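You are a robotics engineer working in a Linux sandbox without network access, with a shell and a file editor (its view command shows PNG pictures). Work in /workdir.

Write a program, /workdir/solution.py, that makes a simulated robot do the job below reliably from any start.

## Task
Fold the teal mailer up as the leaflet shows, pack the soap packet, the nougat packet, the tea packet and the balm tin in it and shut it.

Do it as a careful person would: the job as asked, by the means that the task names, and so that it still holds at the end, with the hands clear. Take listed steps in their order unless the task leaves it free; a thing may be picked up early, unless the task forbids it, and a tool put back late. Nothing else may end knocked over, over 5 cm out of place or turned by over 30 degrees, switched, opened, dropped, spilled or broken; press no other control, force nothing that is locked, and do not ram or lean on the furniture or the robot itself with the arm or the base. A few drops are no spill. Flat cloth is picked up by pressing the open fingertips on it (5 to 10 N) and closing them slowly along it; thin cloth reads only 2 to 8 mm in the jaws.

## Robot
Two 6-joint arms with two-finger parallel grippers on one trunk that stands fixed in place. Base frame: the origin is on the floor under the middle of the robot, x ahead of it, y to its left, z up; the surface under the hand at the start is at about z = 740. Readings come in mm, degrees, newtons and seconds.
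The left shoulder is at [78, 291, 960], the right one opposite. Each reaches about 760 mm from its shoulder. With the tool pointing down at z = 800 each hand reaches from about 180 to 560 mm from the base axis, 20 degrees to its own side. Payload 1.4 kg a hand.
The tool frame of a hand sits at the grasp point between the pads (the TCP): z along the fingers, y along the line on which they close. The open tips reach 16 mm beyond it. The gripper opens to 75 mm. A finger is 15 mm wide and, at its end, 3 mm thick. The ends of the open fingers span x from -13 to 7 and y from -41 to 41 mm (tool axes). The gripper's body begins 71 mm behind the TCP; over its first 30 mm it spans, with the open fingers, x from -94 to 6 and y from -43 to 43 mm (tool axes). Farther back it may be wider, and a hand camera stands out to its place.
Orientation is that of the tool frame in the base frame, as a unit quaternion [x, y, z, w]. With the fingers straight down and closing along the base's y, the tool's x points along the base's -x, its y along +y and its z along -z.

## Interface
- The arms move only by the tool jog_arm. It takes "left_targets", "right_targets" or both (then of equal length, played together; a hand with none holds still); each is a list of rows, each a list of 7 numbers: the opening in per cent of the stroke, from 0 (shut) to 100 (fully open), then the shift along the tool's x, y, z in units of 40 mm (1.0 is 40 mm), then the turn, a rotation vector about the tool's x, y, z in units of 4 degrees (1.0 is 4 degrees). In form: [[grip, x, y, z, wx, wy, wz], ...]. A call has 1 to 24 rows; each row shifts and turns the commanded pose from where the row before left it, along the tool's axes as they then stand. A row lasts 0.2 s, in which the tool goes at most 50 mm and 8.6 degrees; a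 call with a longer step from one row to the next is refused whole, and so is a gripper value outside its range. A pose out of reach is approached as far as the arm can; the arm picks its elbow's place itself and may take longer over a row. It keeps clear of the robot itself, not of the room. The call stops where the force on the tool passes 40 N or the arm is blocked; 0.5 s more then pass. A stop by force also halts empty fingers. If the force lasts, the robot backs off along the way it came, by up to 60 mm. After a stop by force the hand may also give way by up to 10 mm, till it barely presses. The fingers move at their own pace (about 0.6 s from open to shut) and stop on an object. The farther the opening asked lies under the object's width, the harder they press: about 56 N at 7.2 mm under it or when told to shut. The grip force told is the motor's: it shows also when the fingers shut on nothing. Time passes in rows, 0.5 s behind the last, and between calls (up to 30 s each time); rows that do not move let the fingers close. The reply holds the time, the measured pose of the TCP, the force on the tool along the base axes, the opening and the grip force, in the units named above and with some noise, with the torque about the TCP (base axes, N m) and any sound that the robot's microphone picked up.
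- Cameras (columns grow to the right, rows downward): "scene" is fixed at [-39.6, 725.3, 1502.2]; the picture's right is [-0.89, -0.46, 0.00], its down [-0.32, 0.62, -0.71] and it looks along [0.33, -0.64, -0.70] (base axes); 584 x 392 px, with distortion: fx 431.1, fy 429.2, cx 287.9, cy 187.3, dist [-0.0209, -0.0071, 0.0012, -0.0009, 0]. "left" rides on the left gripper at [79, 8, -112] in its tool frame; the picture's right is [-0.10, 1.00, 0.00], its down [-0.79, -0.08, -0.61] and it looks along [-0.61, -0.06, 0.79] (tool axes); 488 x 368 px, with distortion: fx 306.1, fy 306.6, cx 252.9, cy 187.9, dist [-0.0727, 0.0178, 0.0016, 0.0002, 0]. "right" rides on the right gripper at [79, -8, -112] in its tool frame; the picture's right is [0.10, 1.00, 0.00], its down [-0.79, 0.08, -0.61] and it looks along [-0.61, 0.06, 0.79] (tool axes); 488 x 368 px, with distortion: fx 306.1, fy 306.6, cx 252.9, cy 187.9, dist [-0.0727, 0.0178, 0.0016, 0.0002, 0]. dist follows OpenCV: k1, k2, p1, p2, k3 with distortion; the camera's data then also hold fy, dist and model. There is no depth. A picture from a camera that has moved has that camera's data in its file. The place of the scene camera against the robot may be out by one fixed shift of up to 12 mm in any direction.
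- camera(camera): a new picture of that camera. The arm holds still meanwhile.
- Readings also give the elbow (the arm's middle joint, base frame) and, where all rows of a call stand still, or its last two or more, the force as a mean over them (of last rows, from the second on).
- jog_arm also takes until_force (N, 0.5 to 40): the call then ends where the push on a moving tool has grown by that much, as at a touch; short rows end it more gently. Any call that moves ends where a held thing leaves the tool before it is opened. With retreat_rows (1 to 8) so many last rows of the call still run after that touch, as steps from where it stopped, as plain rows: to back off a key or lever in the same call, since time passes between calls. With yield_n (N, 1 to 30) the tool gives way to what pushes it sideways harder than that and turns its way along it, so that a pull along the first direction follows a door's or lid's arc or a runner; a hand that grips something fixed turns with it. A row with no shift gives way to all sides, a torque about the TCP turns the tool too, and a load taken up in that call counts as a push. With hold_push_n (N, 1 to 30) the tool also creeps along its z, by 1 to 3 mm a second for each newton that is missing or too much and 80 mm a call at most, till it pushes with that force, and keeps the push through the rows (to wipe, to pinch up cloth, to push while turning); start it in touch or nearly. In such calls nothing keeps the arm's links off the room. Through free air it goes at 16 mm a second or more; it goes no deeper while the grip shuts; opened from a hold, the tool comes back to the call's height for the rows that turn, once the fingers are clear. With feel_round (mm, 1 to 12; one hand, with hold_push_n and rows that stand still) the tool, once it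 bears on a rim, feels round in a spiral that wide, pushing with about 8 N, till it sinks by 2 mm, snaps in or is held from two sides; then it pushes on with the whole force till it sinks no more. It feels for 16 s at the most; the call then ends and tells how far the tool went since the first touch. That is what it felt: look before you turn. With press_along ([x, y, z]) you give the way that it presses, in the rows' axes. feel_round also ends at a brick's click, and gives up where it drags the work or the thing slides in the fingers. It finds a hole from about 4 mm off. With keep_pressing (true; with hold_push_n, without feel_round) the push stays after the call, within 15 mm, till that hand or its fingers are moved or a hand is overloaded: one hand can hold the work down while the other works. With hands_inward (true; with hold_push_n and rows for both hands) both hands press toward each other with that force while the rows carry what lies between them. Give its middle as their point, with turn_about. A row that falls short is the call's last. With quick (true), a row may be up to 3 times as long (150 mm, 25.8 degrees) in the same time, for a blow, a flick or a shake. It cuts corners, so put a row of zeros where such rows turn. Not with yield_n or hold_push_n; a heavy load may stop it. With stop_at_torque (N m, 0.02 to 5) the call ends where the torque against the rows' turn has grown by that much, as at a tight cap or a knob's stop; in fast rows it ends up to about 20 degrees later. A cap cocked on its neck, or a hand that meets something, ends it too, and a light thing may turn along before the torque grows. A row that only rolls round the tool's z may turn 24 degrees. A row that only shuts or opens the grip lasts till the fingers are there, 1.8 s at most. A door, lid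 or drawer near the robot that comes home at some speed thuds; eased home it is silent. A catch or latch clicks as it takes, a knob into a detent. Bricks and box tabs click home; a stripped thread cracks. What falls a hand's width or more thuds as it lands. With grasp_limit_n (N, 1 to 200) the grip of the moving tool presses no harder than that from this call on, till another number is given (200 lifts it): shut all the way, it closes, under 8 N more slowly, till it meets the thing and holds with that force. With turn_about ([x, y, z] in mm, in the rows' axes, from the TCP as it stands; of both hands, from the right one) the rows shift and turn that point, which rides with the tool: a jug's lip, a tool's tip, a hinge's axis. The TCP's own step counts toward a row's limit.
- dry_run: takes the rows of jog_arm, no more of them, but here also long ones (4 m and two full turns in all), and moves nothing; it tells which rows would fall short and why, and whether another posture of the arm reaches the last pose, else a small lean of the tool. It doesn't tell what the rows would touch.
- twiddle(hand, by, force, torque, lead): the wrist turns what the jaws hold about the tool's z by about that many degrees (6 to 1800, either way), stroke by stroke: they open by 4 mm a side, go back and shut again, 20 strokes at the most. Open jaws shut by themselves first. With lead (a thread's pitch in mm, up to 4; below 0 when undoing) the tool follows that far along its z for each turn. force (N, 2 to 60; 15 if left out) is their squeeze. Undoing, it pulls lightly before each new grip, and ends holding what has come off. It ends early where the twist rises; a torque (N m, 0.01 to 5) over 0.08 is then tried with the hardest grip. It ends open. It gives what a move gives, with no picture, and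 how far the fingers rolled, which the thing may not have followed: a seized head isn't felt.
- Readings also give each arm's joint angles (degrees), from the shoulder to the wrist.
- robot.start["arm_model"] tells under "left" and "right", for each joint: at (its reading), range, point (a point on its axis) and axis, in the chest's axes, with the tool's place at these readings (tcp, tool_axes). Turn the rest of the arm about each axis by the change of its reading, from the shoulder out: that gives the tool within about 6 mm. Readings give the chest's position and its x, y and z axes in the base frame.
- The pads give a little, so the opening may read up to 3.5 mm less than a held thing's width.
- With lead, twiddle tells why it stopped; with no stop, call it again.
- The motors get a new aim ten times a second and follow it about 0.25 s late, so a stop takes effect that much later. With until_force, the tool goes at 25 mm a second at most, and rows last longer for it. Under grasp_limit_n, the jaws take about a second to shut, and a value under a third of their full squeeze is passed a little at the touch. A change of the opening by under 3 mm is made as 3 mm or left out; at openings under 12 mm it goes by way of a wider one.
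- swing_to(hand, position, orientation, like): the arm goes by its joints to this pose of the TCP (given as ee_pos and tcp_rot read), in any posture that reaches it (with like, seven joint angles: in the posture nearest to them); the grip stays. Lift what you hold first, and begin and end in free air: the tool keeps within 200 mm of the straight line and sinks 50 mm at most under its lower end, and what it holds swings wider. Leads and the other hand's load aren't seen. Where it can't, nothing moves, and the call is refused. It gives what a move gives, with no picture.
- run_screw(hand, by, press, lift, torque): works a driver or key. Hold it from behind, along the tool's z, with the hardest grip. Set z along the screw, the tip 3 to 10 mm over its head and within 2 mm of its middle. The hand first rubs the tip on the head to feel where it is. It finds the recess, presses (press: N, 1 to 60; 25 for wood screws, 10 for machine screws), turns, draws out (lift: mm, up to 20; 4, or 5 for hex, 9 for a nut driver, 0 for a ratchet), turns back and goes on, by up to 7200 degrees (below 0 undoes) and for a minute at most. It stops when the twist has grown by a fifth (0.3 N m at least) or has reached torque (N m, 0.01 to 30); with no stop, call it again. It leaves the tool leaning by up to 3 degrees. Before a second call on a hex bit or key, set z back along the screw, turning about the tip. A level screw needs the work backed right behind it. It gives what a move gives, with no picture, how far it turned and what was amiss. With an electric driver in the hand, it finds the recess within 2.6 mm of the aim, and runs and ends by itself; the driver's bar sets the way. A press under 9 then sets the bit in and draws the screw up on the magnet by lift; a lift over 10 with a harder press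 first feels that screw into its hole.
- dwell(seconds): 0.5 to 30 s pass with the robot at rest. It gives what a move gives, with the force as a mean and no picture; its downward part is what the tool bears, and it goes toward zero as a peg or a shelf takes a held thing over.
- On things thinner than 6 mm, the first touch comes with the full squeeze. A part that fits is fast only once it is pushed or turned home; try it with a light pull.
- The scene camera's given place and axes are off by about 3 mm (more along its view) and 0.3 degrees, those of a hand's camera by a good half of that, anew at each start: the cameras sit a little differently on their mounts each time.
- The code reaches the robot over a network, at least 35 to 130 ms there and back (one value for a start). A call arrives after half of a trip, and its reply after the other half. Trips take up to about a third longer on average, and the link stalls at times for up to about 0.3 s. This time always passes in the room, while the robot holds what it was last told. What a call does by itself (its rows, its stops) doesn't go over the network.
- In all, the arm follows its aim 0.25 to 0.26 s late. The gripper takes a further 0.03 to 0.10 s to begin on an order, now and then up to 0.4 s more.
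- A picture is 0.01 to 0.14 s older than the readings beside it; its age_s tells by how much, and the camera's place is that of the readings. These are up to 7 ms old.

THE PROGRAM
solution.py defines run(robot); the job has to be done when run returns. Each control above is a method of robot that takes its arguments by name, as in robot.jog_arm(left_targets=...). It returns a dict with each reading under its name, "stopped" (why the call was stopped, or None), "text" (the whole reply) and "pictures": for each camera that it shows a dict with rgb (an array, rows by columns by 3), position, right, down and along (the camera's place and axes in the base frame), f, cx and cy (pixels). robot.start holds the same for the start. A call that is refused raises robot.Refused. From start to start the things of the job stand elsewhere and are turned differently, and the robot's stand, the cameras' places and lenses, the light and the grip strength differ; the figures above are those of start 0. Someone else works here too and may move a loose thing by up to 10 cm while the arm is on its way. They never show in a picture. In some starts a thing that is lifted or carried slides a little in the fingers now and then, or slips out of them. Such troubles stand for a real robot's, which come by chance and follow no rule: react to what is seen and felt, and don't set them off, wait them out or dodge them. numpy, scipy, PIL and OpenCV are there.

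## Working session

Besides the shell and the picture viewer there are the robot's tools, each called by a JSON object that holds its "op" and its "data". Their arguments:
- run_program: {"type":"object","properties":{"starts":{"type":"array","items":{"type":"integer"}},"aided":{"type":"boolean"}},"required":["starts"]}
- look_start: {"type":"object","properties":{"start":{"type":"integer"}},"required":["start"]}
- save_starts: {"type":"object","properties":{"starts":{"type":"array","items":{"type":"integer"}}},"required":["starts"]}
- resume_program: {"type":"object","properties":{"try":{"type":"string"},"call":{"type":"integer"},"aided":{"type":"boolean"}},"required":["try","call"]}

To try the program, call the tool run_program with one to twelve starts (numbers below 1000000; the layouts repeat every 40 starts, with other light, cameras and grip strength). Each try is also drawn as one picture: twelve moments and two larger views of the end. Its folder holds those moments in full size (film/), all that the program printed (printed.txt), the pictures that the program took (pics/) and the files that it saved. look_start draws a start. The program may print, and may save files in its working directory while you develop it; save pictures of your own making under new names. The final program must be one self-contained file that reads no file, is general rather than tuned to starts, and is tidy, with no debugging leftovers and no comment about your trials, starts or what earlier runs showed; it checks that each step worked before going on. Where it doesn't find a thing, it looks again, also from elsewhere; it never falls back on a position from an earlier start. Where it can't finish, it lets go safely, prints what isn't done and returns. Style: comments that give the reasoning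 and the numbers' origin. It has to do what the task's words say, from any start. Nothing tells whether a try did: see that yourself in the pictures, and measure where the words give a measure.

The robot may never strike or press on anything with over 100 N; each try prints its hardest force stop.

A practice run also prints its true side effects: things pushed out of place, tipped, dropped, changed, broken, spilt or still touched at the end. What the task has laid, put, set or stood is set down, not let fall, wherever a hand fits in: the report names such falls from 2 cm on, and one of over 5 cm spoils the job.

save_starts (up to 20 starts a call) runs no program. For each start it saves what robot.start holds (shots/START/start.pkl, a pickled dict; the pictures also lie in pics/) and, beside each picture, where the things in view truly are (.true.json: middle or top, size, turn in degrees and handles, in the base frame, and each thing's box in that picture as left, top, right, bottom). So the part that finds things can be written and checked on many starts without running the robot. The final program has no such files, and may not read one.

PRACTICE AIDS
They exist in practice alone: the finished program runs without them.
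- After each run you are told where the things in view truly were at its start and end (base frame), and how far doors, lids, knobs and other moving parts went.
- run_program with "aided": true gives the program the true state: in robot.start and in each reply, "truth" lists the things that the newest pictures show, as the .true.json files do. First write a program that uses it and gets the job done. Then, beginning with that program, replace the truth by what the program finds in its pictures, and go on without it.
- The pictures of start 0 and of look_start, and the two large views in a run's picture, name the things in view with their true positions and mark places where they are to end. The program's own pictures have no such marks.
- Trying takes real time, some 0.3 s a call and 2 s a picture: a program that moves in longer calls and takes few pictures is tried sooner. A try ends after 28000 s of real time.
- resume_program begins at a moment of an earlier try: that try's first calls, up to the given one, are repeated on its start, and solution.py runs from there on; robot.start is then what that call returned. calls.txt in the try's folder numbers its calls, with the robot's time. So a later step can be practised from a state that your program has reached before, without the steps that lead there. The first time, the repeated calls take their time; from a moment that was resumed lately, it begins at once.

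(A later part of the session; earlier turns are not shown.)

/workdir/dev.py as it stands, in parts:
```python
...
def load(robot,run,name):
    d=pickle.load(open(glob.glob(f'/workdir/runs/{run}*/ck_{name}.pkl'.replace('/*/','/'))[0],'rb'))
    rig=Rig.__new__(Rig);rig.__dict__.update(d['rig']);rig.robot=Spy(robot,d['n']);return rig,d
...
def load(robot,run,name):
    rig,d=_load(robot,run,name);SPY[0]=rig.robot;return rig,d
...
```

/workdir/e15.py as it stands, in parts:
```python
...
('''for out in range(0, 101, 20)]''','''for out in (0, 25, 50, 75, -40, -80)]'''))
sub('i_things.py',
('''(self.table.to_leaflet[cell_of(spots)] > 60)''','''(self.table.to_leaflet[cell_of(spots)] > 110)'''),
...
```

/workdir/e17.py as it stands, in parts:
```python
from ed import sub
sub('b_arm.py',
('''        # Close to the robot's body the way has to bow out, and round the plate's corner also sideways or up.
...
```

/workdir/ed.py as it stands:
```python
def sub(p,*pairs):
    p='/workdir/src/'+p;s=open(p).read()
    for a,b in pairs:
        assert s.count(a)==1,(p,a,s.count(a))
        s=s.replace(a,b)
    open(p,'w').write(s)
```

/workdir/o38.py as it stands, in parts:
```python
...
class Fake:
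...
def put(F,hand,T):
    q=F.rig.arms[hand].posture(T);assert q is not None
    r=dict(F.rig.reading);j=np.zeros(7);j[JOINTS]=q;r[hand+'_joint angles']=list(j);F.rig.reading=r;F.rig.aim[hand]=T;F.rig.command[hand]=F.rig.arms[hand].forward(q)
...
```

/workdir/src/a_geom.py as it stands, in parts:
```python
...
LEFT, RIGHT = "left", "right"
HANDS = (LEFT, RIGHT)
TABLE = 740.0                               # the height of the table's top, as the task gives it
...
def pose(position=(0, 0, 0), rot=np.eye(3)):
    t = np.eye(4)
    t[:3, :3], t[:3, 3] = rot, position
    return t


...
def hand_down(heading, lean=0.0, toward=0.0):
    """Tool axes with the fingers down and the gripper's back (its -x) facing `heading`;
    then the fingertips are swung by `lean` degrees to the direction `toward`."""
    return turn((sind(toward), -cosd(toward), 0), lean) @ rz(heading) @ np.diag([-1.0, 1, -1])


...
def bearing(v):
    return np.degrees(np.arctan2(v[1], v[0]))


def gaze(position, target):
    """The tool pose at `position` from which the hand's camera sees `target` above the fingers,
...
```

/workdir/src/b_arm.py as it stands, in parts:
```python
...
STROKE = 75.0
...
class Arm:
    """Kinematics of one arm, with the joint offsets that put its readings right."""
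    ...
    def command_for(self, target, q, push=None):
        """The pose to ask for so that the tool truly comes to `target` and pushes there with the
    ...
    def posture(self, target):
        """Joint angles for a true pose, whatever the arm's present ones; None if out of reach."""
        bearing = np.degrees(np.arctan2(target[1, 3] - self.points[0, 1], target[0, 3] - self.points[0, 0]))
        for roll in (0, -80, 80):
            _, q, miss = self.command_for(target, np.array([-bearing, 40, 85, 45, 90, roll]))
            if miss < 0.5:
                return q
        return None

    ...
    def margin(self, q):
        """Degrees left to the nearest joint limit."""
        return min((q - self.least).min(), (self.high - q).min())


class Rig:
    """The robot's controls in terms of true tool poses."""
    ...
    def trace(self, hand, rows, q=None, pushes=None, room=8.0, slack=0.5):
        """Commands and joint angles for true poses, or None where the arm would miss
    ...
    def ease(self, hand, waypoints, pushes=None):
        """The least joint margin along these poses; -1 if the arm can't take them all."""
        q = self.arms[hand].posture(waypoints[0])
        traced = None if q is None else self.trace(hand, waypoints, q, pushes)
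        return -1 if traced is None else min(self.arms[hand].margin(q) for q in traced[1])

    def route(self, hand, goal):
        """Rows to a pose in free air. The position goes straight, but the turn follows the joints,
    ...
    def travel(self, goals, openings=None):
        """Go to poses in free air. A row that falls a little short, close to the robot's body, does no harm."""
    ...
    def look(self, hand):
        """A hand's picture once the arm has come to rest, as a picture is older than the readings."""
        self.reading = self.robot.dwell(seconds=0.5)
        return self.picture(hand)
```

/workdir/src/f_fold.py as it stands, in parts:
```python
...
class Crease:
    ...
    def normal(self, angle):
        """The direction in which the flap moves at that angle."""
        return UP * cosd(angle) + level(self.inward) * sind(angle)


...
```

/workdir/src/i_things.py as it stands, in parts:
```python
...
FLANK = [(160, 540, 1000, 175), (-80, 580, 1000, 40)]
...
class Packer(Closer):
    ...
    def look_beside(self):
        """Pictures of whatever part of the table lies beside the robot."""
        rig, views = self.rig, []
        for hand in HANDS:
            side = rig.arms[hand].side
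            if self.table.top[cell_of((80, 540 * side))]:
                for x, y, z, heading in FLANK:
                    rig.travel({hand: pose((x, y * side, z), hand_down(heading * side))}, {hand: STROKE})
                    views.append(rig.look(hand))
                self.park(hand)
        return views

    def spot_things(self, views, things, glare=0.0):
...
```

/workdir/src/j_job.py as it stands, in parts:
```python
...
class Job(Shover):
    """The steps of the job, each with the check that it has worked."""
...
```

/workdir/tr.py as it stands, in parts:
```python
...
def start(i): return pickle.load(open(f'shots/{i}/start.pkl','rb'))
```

View /workdir/runs/155_start200/film.png

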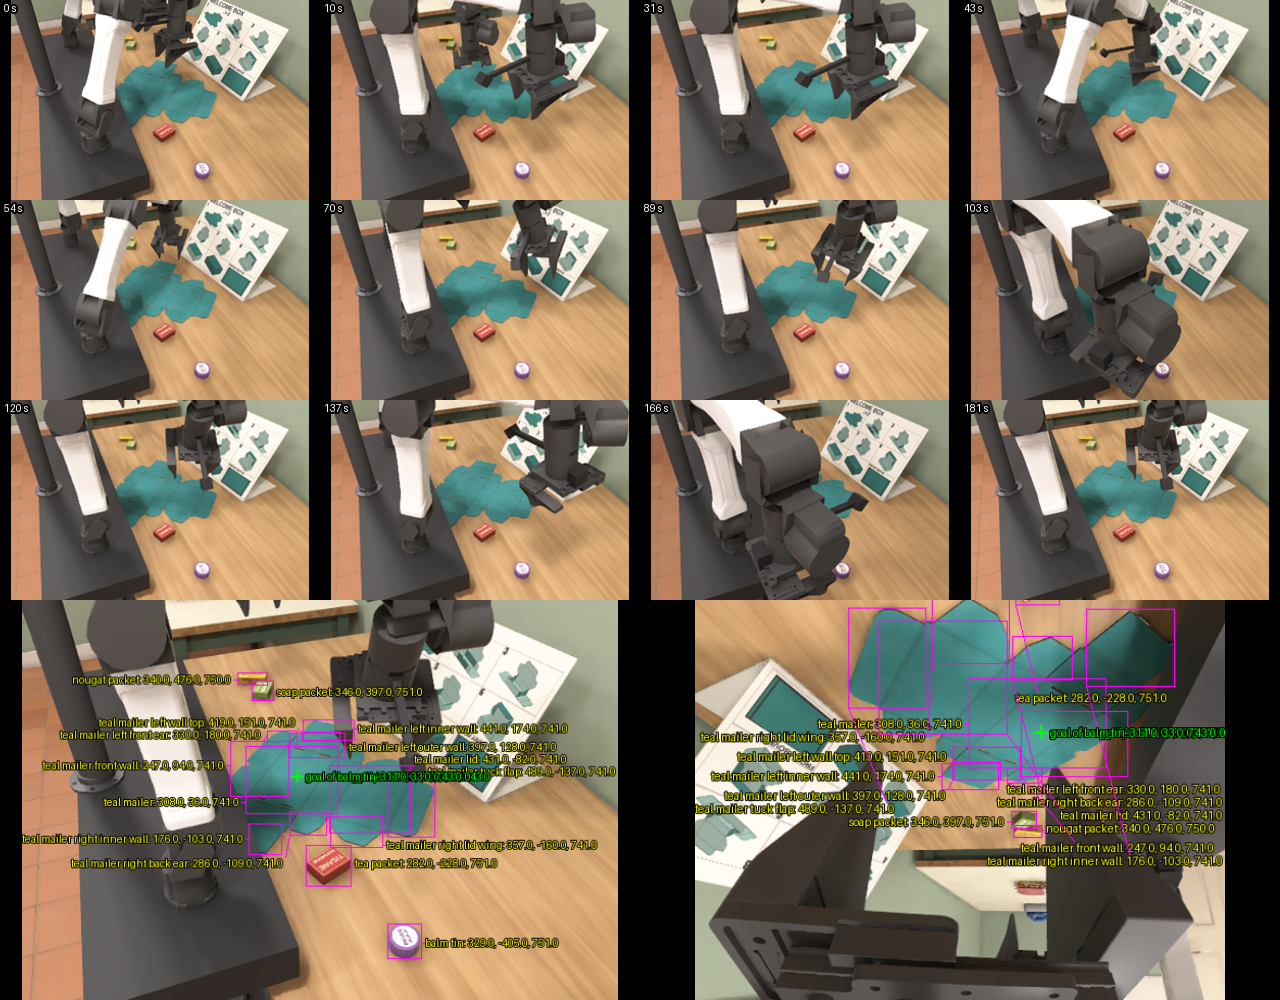

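View /workdir/runs/155_start202/film.png

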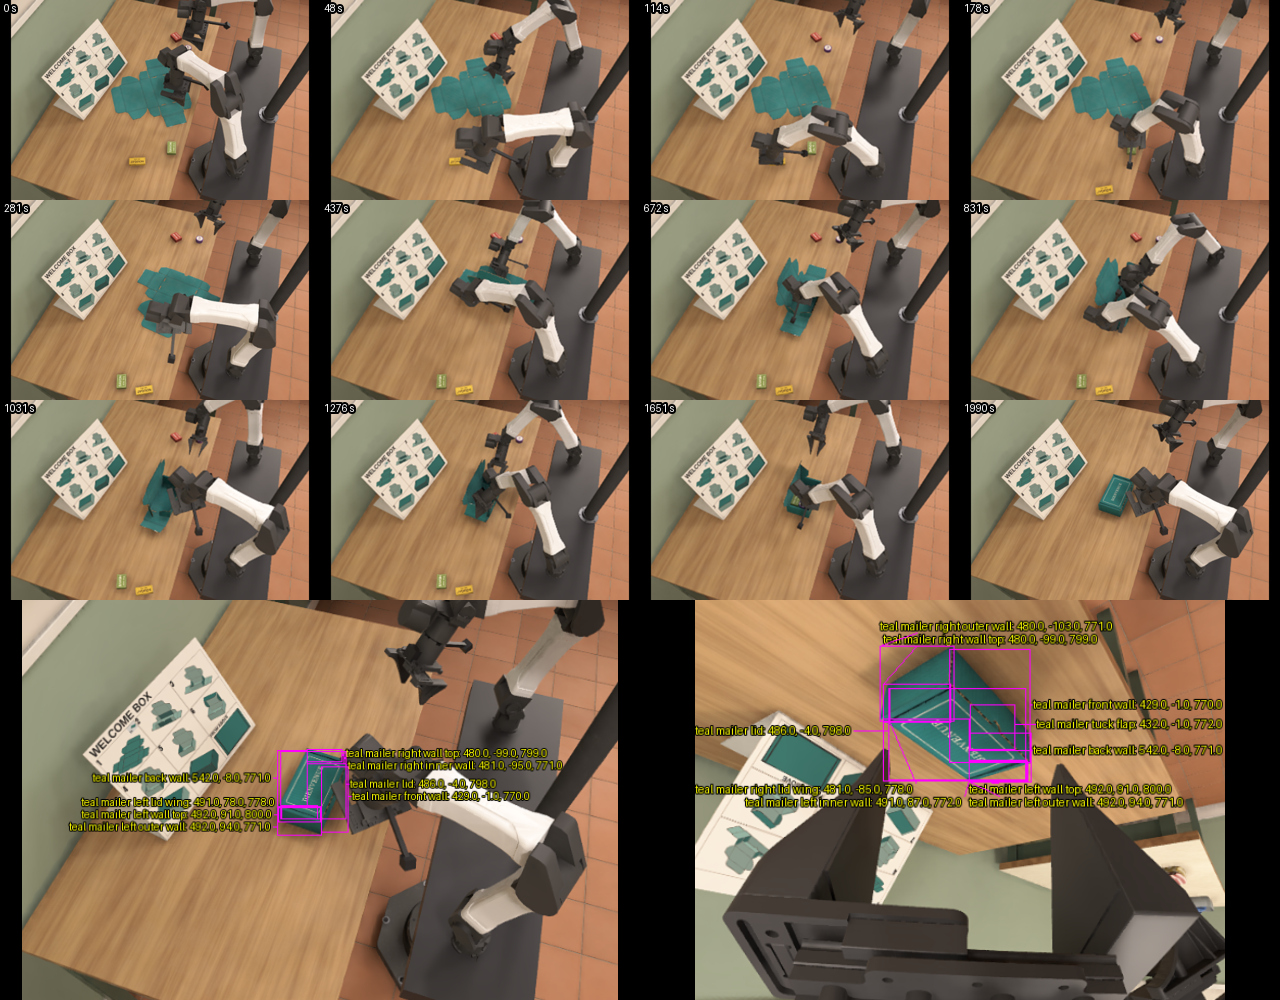

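```bash
cd /workdir && cat src/j_job.py src/k_run.py; cat full.sh; cat o38.py; ls shots | head -50; grep -n "def park" -A14 src/*.py; grep -n "def stow" -A14 src/*.py
```

```text
# ------------------------------------------------------------------ the job

# Hand poses (x, y on the hand's own side, z, heading, lean, direction of the lean) that differ
# enough in every joint to tell the joints' offsets apart, each with the blank in view.
CALIBRATION = [(300, 120, 930, -30, -10, -30), (330, 0, 860, -100, 0, 0), (400, 60, 840, 20, 10, 0),
               (330, 60, 830, -70, 25, -90), (260, 0, 850, -40, 15, 90), (420, -40, 870, -50, 20, -40)]


class Job(Shover):
    """The steps of the job, each with the check that it has worked."""

    # The creases that are untouched or locked. Left free, they would take up errors of the fit.
    fixed = frozenset(name for name in HINGES if name.split()[-1] in ("lid", "wing", "ear"))
    creased = ()    # the sides on which the wall's top has been creased

    def find_blank(self):
        """Search the whole table for the flat blank, first in the pictures that the last reply holds."""
        rig = self.rig
        views = [View(data, name) for name, data in rig.reading["pictures"].items()]
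        for _ in range(4):
            if len(views) == 3:
                self.box, share = search_blank(views)
                note('blank', self.box[:2, 3], round(yaw_of(self.box)), round(share, 2))
                if share > 0.5:
                    return
            self.park(*HANDS)
            views = [rig.look(h) for h in HANDS] + [rig.picture("scene")]
        raise Trouble("the flat mailer isn't to be seen")

    def calibrate(self):
        """Learn where the hands truly are, with the flat blank as the target."""
        rig = self.rig
        for _ in range(3):
            self.find_blank()
            self.stow(*HANDS)
            middle, sightings = apply(self.box, (0, 55, 0)), []
            for hand in HANDS:
                side = rig.arms[hand].side
                for x, y, z, heading, lean, toward in CALIBRATION:
                    wish = np.array([x + np.clip(middle[0] - 388, -20, 50), max(y + 0.7 * middle[1] * side, -70), z])
                    spots = (pose((wish + share * ((340, 200, z) - wish)) * (1, side, 1),
                                  hand_down(heading * side, lean, toward * side)) for share in np.arange(0, 1, 0.15))
                    spot = next((s for s in spots if rig.ease(hand, [s]) > 1), None)
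                    if spot is not None:
                        rig.travel({hand: spot}, {hand: STROKE})
                        view = rig.look(hand)
                        fit = fit_camera(view, inv(self.box) @ view.place)
                        if fit:
                            sightings.append((view, *fit))
                self.stow(hand)
            counts = [sum(s[0].name == hand for s in sightings) for hand in HANDS]
            if min(counts) >= 4:
                self.box, misfit = calibrate(rig, sightings, self.box)
                note('calibrated', counts, round(misfit, 2), self.box[:2, 3], round(yaw_of(self.box), 1))
                if misfit < 1.5:
                    return
            note('again', counts)
        raise Trouble("the hand cameras' pictures of the mailer don't agree")

    def see(self, *doubtful, hoped=None):
        """Measure the mailer's pose and angles, from either side and from either front corner.
        Angles that are only hoped for have to explain the pictures better than those known."""
        rig, views = self.rig, []
        middle = apply(self.box, (0, 50 * cosd(min(self.angles["back"], 90)), 20))
        for x, y in ((np.clip(middle[0], 380, 440), 220), (300, 190)):
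            try:
                rig.travel({h: gaze((x, y * rig.arms[h].side, 1010), middle) for h in HANDS},
                           {h: STROKE for h in HANDS})
            except Trouble as trouble:
                note('TROUBLE see', trouble)
                self.withdraw()
            views += [rig.look(h) for h in HANDS]
        before = self.box, dict(self.angles)
        self.fixed -= set(doubtful)
        guesses = [self.angles] + ([{**self.angles, **hoped}] if hoped else [])
        for radius in (0, 200):
            fits = [fit_mailer(views, self.box, guess, doubtful, self.fixed, radius) for guess in guesses]
            box, angles, (agreement, _) = max(fits, key=lambda fit: np.prod(fit[2]))
            # With the packed things and the shade inside, a true fit still has a mean vote of a half.
            if agreement > (0.35 if radius else 0.43):
                self.box, self.angles = box, angles
                seen(self, views, before, doubtful, agreement)
                return
            note('LOST', agreement)
            views.append(rig.picture("scene"))
        raise Trouble("the mailer isn't to be seen where it was")

    def fold(self, name, least, step, tries=4):
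        """Repeat a step until a crease is seen to stay folded by so many degrees."""
        def attempt():
            step()
            self.angles[name] = max(self.angles[name], least + 8)
            self.misses += 1

        self.misses = 0
        self.persist(f"the {name} won't stay folded", attempt, lambda: self.angles[name] > least,
                     lambda: self.see(name), tries)

    def prise_up(self, name, step):
        """Repeat a prising until the flap has stayed between the fingers to the end of the roll, or is seen
        to stand high enough for a finger to get under it. A try that slips gives the next a better hold."""
        kept = []

        def attempt():
            kept.append(step())
            self.angles[name] = max(self.angles[name], 22.0 if kept[-1] else 10.0)

        self.persist(f"the {name} flap won't lift off the table", attempt,
                     lambda: any(kept) or self.angles[name] > 21, lambda: self.see(name), tries=6)

    def lid_hand(self):
        """The hand on the side that the lid is on, or that the mailer has to be turned away from."""
        return LEFT if self.box[1, 1] > 0 else RIGHT

    def stand_back_wall(self):
        """The front wall is prised now too, while the blank lies across the table and a hand can get at it."""
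        hand = self.lid_hand()
        if self.angles["back"] < 20:
            self.prise_up("front", lambda: self.prise_front(other(hand)))
            self.prise_up("tuck", lambda: self.prise_tuck(hand))
        self.fold("back", 72, lambda: self.back_wall(hand))

    def face_robot(self):
        """Have the mailer stand where every later step is in reach of its hand."""
        # The arms manage all of them between 430 and 460 mm ahead and within 20 mm of the middle.
        goal = flat_pose(np.clip(self.table.far - 125, 438, 445), 0, -90)

        def in_place():
            x, y, _ = self.box[:3, 3] - goal[:3, 3]
            return -10 < x < 13 and abs(y) < 20 and abs(yaw_of(self.box) + 90) < 4.5

        def step():
            if self.angles["front"] > 60:
                hand = LEFT if self.box[1, 3] > 0 else RIGHT
                self.stow(other(hand))
                self.take_front(hand, shifted(goal, (-3, 0, 0)))
                self.let_go(hand)
            else:
                self.stow(other(self.lid_hand()))
                self.carry(self.lid_hand(), goal)

        self.persist("the mailer won't stand facing the robot", step, in_place, self.see)

    def stand_front_wall(self):
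        """The side flaps are prised first, as the standing front wall would be in the gripper's way."""
        for hand in HANDS:
            self.face_robot()
            self.prise_up(hand + " inner", lambda: self.prise_side(hand))
        self.face_robot()
        self.fold("front", 70, lambda: self.front_wall(LEFT))

    def fold_ears(self):
        for hand in HANDS:
            ears = {f"{hand} back ear": 1, f"{hand} front ear": -1}

            def step():
                self.face_robot()
                self.pin(other(hand))
                self.stand_by(hand, rolled_hand(52, 0, 160), 0)
                for name, end in ears.items():
                    if self.angles[name] < 60:
                        self.angles[name] = 78.0 if self.ear(hand, end) else 15.0
                self.stand_by(hand, rolled_hand(52, 0, 160), 0)
                self.unpin(other(hand))

            self.persist(f"the {hand} ears won't stay folded", step,
                         lambda: min(self.angles[name] for name in ears) >= 60, lambda: self.see(*ears))

    def stand_outer_walls(self):
        for hand in (RIGHT, LEFT):
            def step():
                self.stand_by(hand, rolled_hand(54, 32), 0)
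                self.pin(LEFT) if hand == RIGHT else self.pin_upright(RIGHT)
                self.outer_wall(hand)
                self.stand_by(hand, rolled_hand(54, 32), 0)
                self.unpin(LEFT) if hand == RIGHT else self.lift_off(RIGHT)

            self.face_robot()
            self.fold(hand + " outer", 30, step)

    def hold_upright(self, holder):
        """Hold the mailer down with its long walls upright; a locked side wall keeps them so by itself."""
        if holder + " outer" in self.fixed:
            return self.seat(holder)
        self.pin_upright(other(holder))
        self.square(holder)
        self.lift_off(other(holder))

    def stand_wall_again(self, hand):
        """As the long walls come upright, their ears may lay an outer wall down again."""
        self.face_robot()
        self.hold_upright(other(hand))
        self.free_outer(hand)
        self.stand_by(hand, rolled_hand(54, 32), 27)
        self.outer_wall(hand)
        self.stand_by(hand, rolled_hand(54, 32), 0)
        self.lift_off(other(hand))

    def set_tabs(self, hand, patience):
        """Draw a folded wall's tabs down until they click. If `patience` draws don't do it, a long wall may lean
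        out, so that its ear props the top up. The other hand then draws both upright, and the pinch keeps them so."""
        rig, holder, clicks, leave = self.rig, other(hand), self.rig.clicks, self.lift_off
        for draws, squeeze in enumerate((4, 4, 4, 8, 4, 12, 8)):
            self.pinch_lightly(hand, squeeze)
            if draws == patience and holder + " outer" not in self.fixed:
                self.lift_off(holder)
                self.take_lid(holder)
                self.leave_lid(holder)
                self.angles["front"] = 86.0
                self.hold_front(holder)
                leave = self.let_go
            self.draw_tabs(hand, squeeze)
            if rig.clicks > clicks:
                break
        self.leave_wall(hand)
        self.seat(hand)
        leave(holder)
        self.lift_off(hand)

    def lock_side_wall(self, hand):
        """Fold an inner wall down until its tabs hold, which shows in the outer wall staying upright."""
        parts = [f"{hand} {part}" for part in ("outer", "top", "inner", "front ear", "back ear")] + ["front", "back"]

        def step():
            self.fold(hand + " outer", 25, lambda: self.stand_wall_again(hand))
            self.face_robot()
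            self.hold_upright(other(hand))
            first = hand not in self.creased
            if first:
                self.crease_top(hand)
                self.creased += (hand,)
            self.inner_wall(hand)
            # These are the angles to which the wall springs back if its tabs don't hold.
            self.angles.update(zip(parts, (50.0, 40.0, 70.0)))
            self.set_tabs(hand, 2 if first else 0)

        def look():
            self.see(*sorted({"left outer", "right outer"} - self.fixed), hoped=dict.fromkeys(parts, 90.0))

        self.persist(f"the {hand} side wall won't lock", step, lambda: self.angles[hand + " outer"] > 84, look, tries=4)
        self.angles.update(dict.fromkeys(parts, 89.5))
        self.fixed = self.fixed - {"lid"} | set(parts)

    def lock_side_walls(self):
        self.lock_side_wall(RIGHT)
        self.lock_side_wall(LEFT)

    def pack_all(self):
        """Pack the back row first, and go on until all four things are seen in the tray."""
        things = sorted(self.things, key=lambda t: list(SLOTS).index(t.name))
        packed = set()

        def step():
            for thing in things:
                if thing.name not in packed:
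                    self.face_robot()
                    self.pack(thing)
                    self.see()

        def all_in():
            self.face_robot()
            packed.clear()
            packed.update(self.look_inside())
            return len(packed) == len(things)

        self.persist("not all things are in the mailer", step, all_in, self.see, tries=6)

    def fold_wings(self):
        for hand in (RIGHT, LEFT):
            def step():
                self.hold_front(other(hand))
                self.wing(hand)
                self.let_go(other(hand))

            self.face_robot()
            self.fold(hand + " wing", 84, step)

    def close_lid(self):
        def bend_tuck():
            self.face_robot()
            self.hold_front(RIGHT)
            self.tuck(LEFT)
            self.let_go(RIGHT)

        def step():
            heights.append(np.inf)
            # A lid springs back to about 50 degrees unless its tuck is inside the front wall.
            if self.angles["lid"] > 68:
                heights.append(self.press_home(LEFT))
                return
            if self.angles["lid"] < AJAR:
                self.face_robot()
            self.shut(LEFT)

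        if self.angles["lid"] < AJAR:
            self.fold("tuck", 50, bend_tuck)
        heights = [np.inf]
        # A shut lid's top is 60 mm high, and a tip that presses reads some millimetres lower than it is, as the
        # arm gives. So a reading of 60 or more means that the lid stands proud.
        self.persist("the lid won't stay shut", step, lambda: heights[-1] < 60 and self.angles["lid"] > 85,
                     lambda: self.see("lid"), tries=7)
def run(robot):
    """Do the job; if a step can't be done, let go and tell what is left."""
    job = Job(Rig(robot))
    steps = [("find the mailer", job.calibrate),
             ("move the things out of the way", job.clear_table),
             ("lay the blank ready", job.line_up),
             ("measure it again", job.calibrate),
             ("stand the back wall up", job.stand_back_wall),
             ("stand the front wall up", job.stand_front_wall),
             ("fold the ears in", job.fold_ears),
             ("stand the outer side walls up", job.stand_outer_walls),
             ("lock the inner walls", job.lock_side_walls),
             ("pack the four things", job.pack_all),
             ("fold the lid's wings", job.fold_wings),
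             ("shut the lid", job.close_lid)]
    for index, (_, step) in enumerate(steps):
        # Each step skips what is done already, so after a new look it can be begun a second time.
        for again in (False, True):
            try:
                if again and any(job.angles.values()):
                    job.see()
                step()
                break
            except Exception as fault:      # whatever has gone wrong, the hands have to let go
                why = str(fault)
                job.withdraw()
        else:
            print(f"Stopped because {why}. Not done: {', '.join(what for what, _ in steps[index:])}.")
            return
    print("The mailer is folded, packed and shut.")
cat > /workdir/solution.py <<EOT
import sys;sys.path.insert(0,'/workdir')
from dev import *
@guarded
def run(robot):
    stages(Job(fresh(robot)),0${1:+,$1})
EOT
from dev import *
import dev
class Fake:
    class Refused(Exception): pass
    start={}
    def dry_run(s,**k): return {'text':''}
def job(run='126_start38',ck='1'):
    d=pickle.load(open(f'runs/{run}/ck_{ck}.pkl','rb'))
    rig=Rig.__new__(Rig);rig.__dict__.update(d['rig']);rig.robot=Fake()
    F=Job(rig);F.__dict__.update(d['F']);return F
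def put(F,hand,T):
    q=F.rig.arms[hand].posture(T);assert q is not None
    r=dict(F.rig.reading);j=np.zeros(7);j[JOINTS]=q;r[hand+'_joint angles']=list(j);F.rig.reading=r;F.rig.aim[hand]=T;F.rig.command[hand]=F.rig.arms[hand].forward(q)
dev.note=lambda *a,**k: print(*a)
0
1
10
11
12
13
14
15
16
17
18
19
2
20
21
22
23
24
25
26
27
28
29
3
30
31
32
33
34
35
36
37
38
39
4
5
6
7
8
9
src/f_fold.py:62:    def park(self, *hands, out=290.0, target=(410, 0, TABLE)):
src/f_fold.py-63-        """Out of the other hand's way, with the camera on the middle of the table."""
src/f_fold.py-64-        self.rig.travel({h: gaze((320, out * self.rig.arms[h].side, 1010), target) for h in hands},
src/f_fold.py-65-                        {h: STROKE for h in hands})
src/f_fold.py-66-
src/f_fold.py-67-    def stow(self, *hands):
src/f_fold.py-68-        """Far out to the side, which leaves the whole middle to the other hand."""
src/f_fold.py-69-        self.rig.travel({h: pose((310, 400 * self.rig.arms[h].side, 1000), hand_down(0, 12, 0)) for h in hands})
src/f_fold.py-70-
src/f_fold.py-71-    def rise(self, hand, by=70.0):
src/f_fold.py-72-        """Drop any push and go straight up."""
src/f_fold.py-73-        aim = self.rig.aim[hand]
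src/f_fold.py-74-        self.rig.play({hand: [aim] + self.rig.steps(aim, [shifted(aim, UP * by)], 25)})
src/f_fold.py-75-
src/f_fold.py-76-    def press(self, hand, target, force, jaw=0.0):
src/f_fold.py:67:    def stow(self, *hands):
src/f_fold.py-68-        """Far out to the side, which leaves the whole middle to the other hand."""
src/f_fold.py-69-        self.rig.travel({h: pose((310, 400 * self.rig.arms[h].side, 1000), hand_down(0, 12, 0)) for h in hands})
src/f_fold.py-70-
src/f_fold.py-71-    def rise(self, hand, by=70.0):
src/f_fold.py-72-        """Drop any push and go straight up."""
src/f_fold.py-73-        aim = self.rig.aim[hand]
src/f_fold.py-74-        self.rig.play({hand: [aim] + self.rig.steps(aim, [shifted(aim, UP * by)], 25)})
src/f_fold.py-75-
src/f_fold.py-76-    def press(self, hand, target, force, jaw=0.0):
src/f_fold.py-77-        """Come down on a pose from 12 mm above, slowly as the table is hard, and lean on it."""
src/f_fold.py-78-        rig = self.rig
src/f_fold.py-79-        rows = rig.steps(rig.aim[hand], [shifted(target, UP * 12)], 25)
src/f_fold.py-80-        rows += rig.steps(rows[-1], [target], 4)
src/f_fold.py-81-        pushes = [np.zeros(3)] * len(rows) + [(0, 0, -f, jaw) for f in np.linspace(3, force, 5)]
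```

{"op": "save_starts", "data": {"starts": [200]}}

```text
shots/200: start.pkl, pics/000_scene.true.json, pics/000_right.true.json, pics/000_left.true.json
```

```bash
cd /workdir && cat > t200.py <<'E'
from dev import *
import dev, pickle
from o38 import Fake, put
S=pickle.load(open('shots/200/start.pkl','rb'))
f=Fake();f.start=S
rng=np.random.default_rng(0)
for hand in HANDS:
  bad=[0,0,0,0]
  for k in range(60):
    rig=Rig(f);F=Job(rig)
    arm=rig.arms[hand];s=arm.side
    if k: arm.offsets=rng.normal(0,1,6)*np.array([1,1,1,2,2,2.5])
    park=gaze((320,290*s,1010),(410,0,TABLE))
    put(F,hand,park)
    P=[pose((x,y*s,z),hand_down(h*s)) for x,y,z,h in FLANK]+[park]
    for i,p in enumerate(P):
        q=arm.posture(p)
        if k==0: print(hand,i,None if q is None else (q.round(),arm.margin(q)),arm.low,arm.high)
        if q is None: bad[3]+=1;break
        rows=rig.route(hand,p)
        t=rig.trace(hand,rows,room=-6,slack=7)
        if k==0: print('   strict',rig.trace(hand,rows,room=3) is not None, t is not None)
        if t is None: bad[i]+=1
        put(F,hand,p)
  print(hand,bad)
E
python t200.py; sed -n 45,76p runs/155_start200/calls.txt
```

```text
left 0 (array([-77.,  -5., 104.,  80.,  90.,  98.]), np.float64(8.016421592385612)) [-148.  -88.    2.  -88.    2. -118.] [173. 118. 175.  88. 178. 118.]
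   strict True True
left 1 (array([-109.,   12.,   86.,   81.,   90.,  -69.]), np.float64(6.889700435291928)) [-148.  -88.    2.  -88.    2. -118.] [173. 118. 175.  88. 178. 118.]
   strict True True
left 2 (array([ -6.,  -6., 103.,  77.,  63., -77.]), np.float64(11.370872333536383)) [-148.  -88.    2.  -88.    2. -118.] [173. 118. 175.  88. 178. 118.]
   strict True True
left [0, 0, 0, 1]
right 0 (array([-77.,  -5., 104.,  80.,  90.,  98.]), np.float64(8.039025578524232)) [-148.  -88.    2.  -88.    2. -118.] [173. 118. 175.  88. 178. 118.]
   strict True True
right 1 None [-148.  -88.    2.  -88.    2. -118.] [173. 118. 175.  88. 178. 118.]
right [0, 0, 0, 60]
45 69.6 s jog_arm
46 70.6 s dwell
47 70.7 s camera
48 71.8 s dwell
49 71.9 s camera
50 76.4 s jog_arm
51 77.5 s dwell
52 77.6 s camera
53 78.7 s dwell
54 78.7 s camera
55 81.4 s jog_arm
56 82.5 s dwell
57 82.5 s camera
58 83.6 s dwell
59 83.7 s camera
60 89.2 s jog_arm
61 90.8 s jog_arm
62 97.8 s jog_arm
63 103.4 s jog_arm
64 105.2 s jog_arm
65 106.3 s dwell
66 106.4 s camera
67 107.2 s jog_arm
68 112.6 s jog_arm
69 118.0 s jog_arm
70 119.9 s jog_arm
71 120.7 s jog_arm
72 121.5 s jog_arm
73 124.0 s jog_arm
74 125.0 s dwell
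75 125.1 s camera
76 126.2 s dwell
```

```bash
cd /workdir && cat > t201.py <<'E'
from dev import *
import dev, pickle, glob
from o38 import Fake, put
for p in sorted(glob.glob('shots/*/start.pkl'))[:60]:
    S=pickle.load(open(p,'rb'))
    print(p.split('/')[1],[np.round(Arm(S,h).axes[0],1)[2] for h in HANDS],end='; ')
print()
S=pickle.load(open('shots/200/start.pkl','rb'))
rng=np.random.default_rng(0)
def new(self,target):
    b=bearing(target[:3,3]-self.points[0])
    for roll in (0,-80,80):
        _,q,miss=self.command_for(target,np.array([-b*self.side,40,85,45,90,roll]))
        if miss<0.5: return q
arm=Arm(S,RIGHT)
from collections import Counter
C=Counter();ex=[]
for k in range(2500):
    p=np.array([rng.uniform(-100,600),rng.uniform(-720,150),rng.uniform(750,1040)])
    out=bearing(p-arm.points[0])
    T=pose(p,hand_down(out+rng.uniform(-125,125),rng.uniform(-20,70),out+rng.uniform(-100,100)))
    a,b=arm.posture(T),new(arm,T)
    key=(a is not None,b is not None, None if a is None or b is None else bool(np.abs(a-b).max()<1))
    C[key]+=1
    if key not in((True,True,True),(False,False,None)): ex.append((key,p.round(),round(out),None if a is None else a.round(),None if b is None else b.round()))
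print(C)
for e in sorted(ex,key=lambda e:abs(e[2]))[:30]: print(*e)
E
python t201.py
```

```text
0 [np.float64(-1.0), np.float64(1.0)]; 1 [np.float64(-1.0), np.float64(1.0)]; 10 [np.float64(-1.0), np.float64(1.0)]; 11 [np.float64(-1.0), np.float64(1.0)]; 12 [np.float64(-1.0), np.float64(1.0)]; 13 [np.float64(-1.0), np.float64(1.0)]; 14 [np.float64(-1.0), np.float64(1.0)]; 15 [np.float64(-1.0), np.float64(1.0)]; 16 [np.float64(-1.0), np.float64(1.0)]; 17 [np.float64(-1.0), np.float64(1.0)]; 18 [np.float64(-1.0), np.float64(1.0)]; 19 [np.float64(-1.0), np.float64(1.0)]; 2 [np.float64(-1.0), np.float64(1.0)]; 20 [np.float64(-1.0), np.float64(1.0)]; 200 [np.float64(-1.0), np.float64(1.0)]; 21 [np.float64(-1.0), np.float64(1.0)]; 22 [np.float64(-1.0), np.float64(1.0)]; 23 [np.float64(-1.0), np.float64(1.0)]; 24 [np.float64(-1.0), np.float64(1.0)]; 25 [np.float64(-1.0), np.float64(1.0)]; 26 [np.float64(-1.0), np.float64(1.0)]; 27 [np.float64(-1.0), np.float64(1.0)]; 28 [np.float64(-1.0), np.float64(1.0)]; 29 [np.float64(-1.0), np.float64(1.0)]; 3 [np.float64(-1.0), np.float64(1.0)]; 30 [np.float64(-1.0), np.float64(1.0)]; 31 [np.float64(-1.0), np.float64(1.0)]; 32 [np.float64(-1.0), np.float64(1.0)]; 33 [np.float64(-1.0), np.float64(1.0)]; 34 [np.float64(-1.0), np.float64(1.0)]; 35 [np.float64(-1.0), np.float64(1.0)]; 36 [np.float64(-1.0), np.float64(1.0)]; 37 [np.float64(-1.0), np.float64(1.0)]; 38 [np.float64(-1.0), np.float64(1.0)]; 39 [np.float64(-1.0), np.float64(1.0)]; 4 [np.float64(-1.0), np.float64(1.0)]; 5 [np.float64(-1.0), np.float64(1.0)]; 6 [np.float64(-1.0), np.float64(1.0)]; 7 [np.float64(-1.0), np.float64(1.0)]; 8 [np.float64(-1.0), np.float64(1.0)]; 9 [np.float64(-1.0), np.float64(1.0)]; 
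Counter({(True, True, True): 1397, (False, False, None): 709, (False, True, None): 388, (True, False, None): 6})
(False, True, None) [ 134. -194.  871.] 55 None [133.   0. 162.  47. 143.  13.]
(False, True, None) [ 121. -406. 1040.] -60 None [-30. -66. 129.  82. 126.  97.]
(False, True, None) [ 124. -119.  903.] 70 None [105. -55. 165.  27. 138.  29.]
(False, True, None) [164.   7. 758.] 71 None [  82.   27.  130.   19.   98. -109.]
(False, True, None) [167.  71. 878.] 74 None [  64.   17.  160.  -62.   53. -110.]
(False, True, None) [139.  -3. 882.] 75 None [  80.    4.  122.   47.   84. -107.]
(False, True, None) [ 109. -494.  829.] -76 None [-90. -33. 169.  10.  86.  59.]
(False, True, None) [ 103. -479. 1021.] -76 None [-112.  -36.  128.   70.   63.   58.]
(False, True, None) [107. -89. 949.] 77 None [119. -40. 156.  36. 133. -75.]
(False, True, None) [136.  24. 964.] 77 None [  68.  -26.  149.    7.   58. -107.]
(False, True, None) [121. -25. 968.] 77 None [  93.  -16.  125.   54.  102. -106.]
(False, True, None) [ 120. -584.  862.] -78 None [-87.   5. 126.  46.  89. 107.]
(False, True, None) [128.  20. 994.] 78 None [ 85.  -8. 111.  52.  88. -77.]
(False, True, None) [  84. -187.  859.] 78 None [151.  -8. 162.  47. 129. -10.]
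(False, True, None) [105. -84. 893.] 78 None [ 88. -62. 172.  12.  93. -41.]
(False, True, None) [108. -77. 800.] 78 None [111.  12. 155.   8. 122. -78.]
(False, True, None) [145.  95. 818.] 78 None [  88.   36.   96.   50.  100. -112.]
(False, True, None) [  95. -116.  892.] 79 None [109.  -9. 140.  48. 119. -19.]
(False, True, None) [ 109. -554.  980.] -79 None [-112.   -5.  125.   51.   32.   -1.]
(False, True, None) [ 110. -549.  929.] -79 None [-114.   34.  113.   80.   31.    6.]
(False, True, None) [ 97. -84. 915.] 80 None [102. -26. 143.  45. 103. -81.]
(False, True, None) [107. -39. 869.] 80 None [108.  -5. 151.   8. 128. -45.]
(False, True, None) [  99. -526.  826.] -80 None [-100.   -2.  149.   26.   77.   84.]
(False, True, None) [120.  53. 816.] 80 None [  99.   26.  156.  -50.  118. -106.]
(False, True, None) [113.  76. 805.] 82 None [ 87.  35.  97.  50.  86. -94.]
(False, True, None) [ 107. -635.  950.] -82 None [-95.  -1. 117.  34.  63.   4.]
(False, True, None) [ 100. -643.  855.] -83 None [-101.   14.  128.   18.   38.  -57.]
(False, True, None) [110. 124. 773.] 83 None [  96.   38.  135.  -33.  111. -112.]
(False, True, None) [  80. -110.  899.] 84 None [ 93. -41. 153.  36.  92. -33.]
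(False, True, None) [  83. -510.  934.] -84 None [-85. -36. 142.  48.  74. -79.]
```

```bash
cd /workdir && python - <<'E'
from ed import sub
sub('b_arm.py',('''        bearing = np.degrees(np.arctan2(target[1, 3] - self.points[0, 1], target[0, 3] - self.points[0, 0]))
        for roll in (0, -80, 80):
            _, q, miss = self.command_for(target, np.array([-bearing, 40, 85, 45, 90, roll]))
''','''        # The arms are mirror images: the first joint of each counts toward the robot's middle.
        inward = -self.side * bearing(target[:3, 3] - self.points[0])
        for roll in (0, -80, 80):
            _, q, miss = self.command_for(target, np.array([inward, 40, 85, 45, 90, roll]))
'''))
sub('i_things.py',('''                for x, y, z, heading in FLANK:
                    rig.travel({hand: pose((x, y * side, z), hand_down(heading * side))}, {hand: STROKE})
                    views.append(rig.look(hand))
''','''                for x, y, z, heading in FLANK:
                    lookout = pose((x, y * side, z), hand_down(heading * side))
                    if rig.ease(hand, [lookout]) > 0:
                        rig.travel({hand: lookout}, {hand: STROKE})
                        views.append(rig.look(hand))
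'''))
E
python t200.py; cat > t202.py <<'E'
from dev import *
import pickle
from o38 import Fake
S=pickle.load(open('shots/200/start.pkl','rb'));f=Fake();f.start=S
rig=Rig(f)
for h in HANDS:
    s=rig.arms[h].side
    print(h,[rig.ease(h,[pose((x,y*s,z),hand_down(hd*s))]) for x,y,z,hd in FLANK])
E
python t202.py; python build.py; python lint.py; diff solution.py bak/solution_155.py
```

```text
left 0 (array([-77.,  -5., 104.,  80.,  90.,  98.]), np.float64(8.016421592385612)) [-148.  -88.    2.  -88.    2. -118.] [173. 118. 175.  88. 178. 118.]
   strict True True
left 1 (array([-109.,   12.,   86.,   81.,   90.,  -69.]), np.float64(6.889700435291928)) [-148.  -88.    2.  -88.    2. -118.] [173. 118. 175.  88. 178. 118.]
   strict True True
left 2 (array([ -6.,  -6., 103.,  77.,  63., -77.]), np.float64(11.370872333536383)) [-148.  -88.    2.  -88.    2. -118.] [173. 118. 175.  88. 178. 118.]
   strict True True
left [0, 0, 0, 1]
right 0 (array([-77.,  -5., 104.,  80.,  90.,  98.]), np.float64(8.036935067011143)) [-148.  -88.    2.  -88.    2. -118.] [173. 118. 175.  88. 178. 118.]
   strict True True
right 1 (array([-109.,   12.,   86.,   81.,   90.,  -69.]), np.float64(6.916603336097566)) [-148.  -88.    2.  -88.    2. -118.] [173. 118. 175.  88. 178. 118.]
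   strict True True
right 2 (array([ -6.,  -6., 103.,  77.,  63., -77.]), np.float64(11.42161770479855)) [-148.  -88.    2.  -88.    2. -118.] [173. 118. 175.  88. 178. 118.]
   strict True True
right [0, 0, 0, 0]
left [np.float64(8.016421592385612), np.float64(6.889700435291928)]
right [np.float64(8.036935067011143), np.float64(6.916603336097566)]
2530 lines
unused ['run']
twice []
269,270c269
<         # The arms are mirror images: the first joint of each counts toward the robot's middle.
<         inward = -self.side * bearing(target[:3, 3] - self.points[0])
---
>         bearing = np.degrees(np.arctan2(target[1, 3] - self.points[0, 1], target[0, 3] - self.points[0, 0]))
272c271
<             _, q, miss = self.command_for(target, np.array([inward, 40, 85, 45, 90, roll]))
---
>             _, q, miss = self.command_for(target, np.array([-bearing, 40, 85, 45, 90, roll]))
1701,1704c1700,1701
<                     lookout = pose((x, y * side, z), hand_down(heading * side))
<                     if rig.ease(hand, [lookout]) > 0:
<                         rig.travel({hand: lookout}, {hand: STROKE})
<                         views.append(rig.look(hand))
---
>                     rig.travel({hand: pose((x, y * side, z), hand_down(heading * side))}, {hand: STROKE})
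>                     views.append(rig.look(hand))
```

```bash
cd /workdir && cp solution.py bak/solution_156.py && cp -r src bak/src_156 && echo saved
```

```text
saved
```

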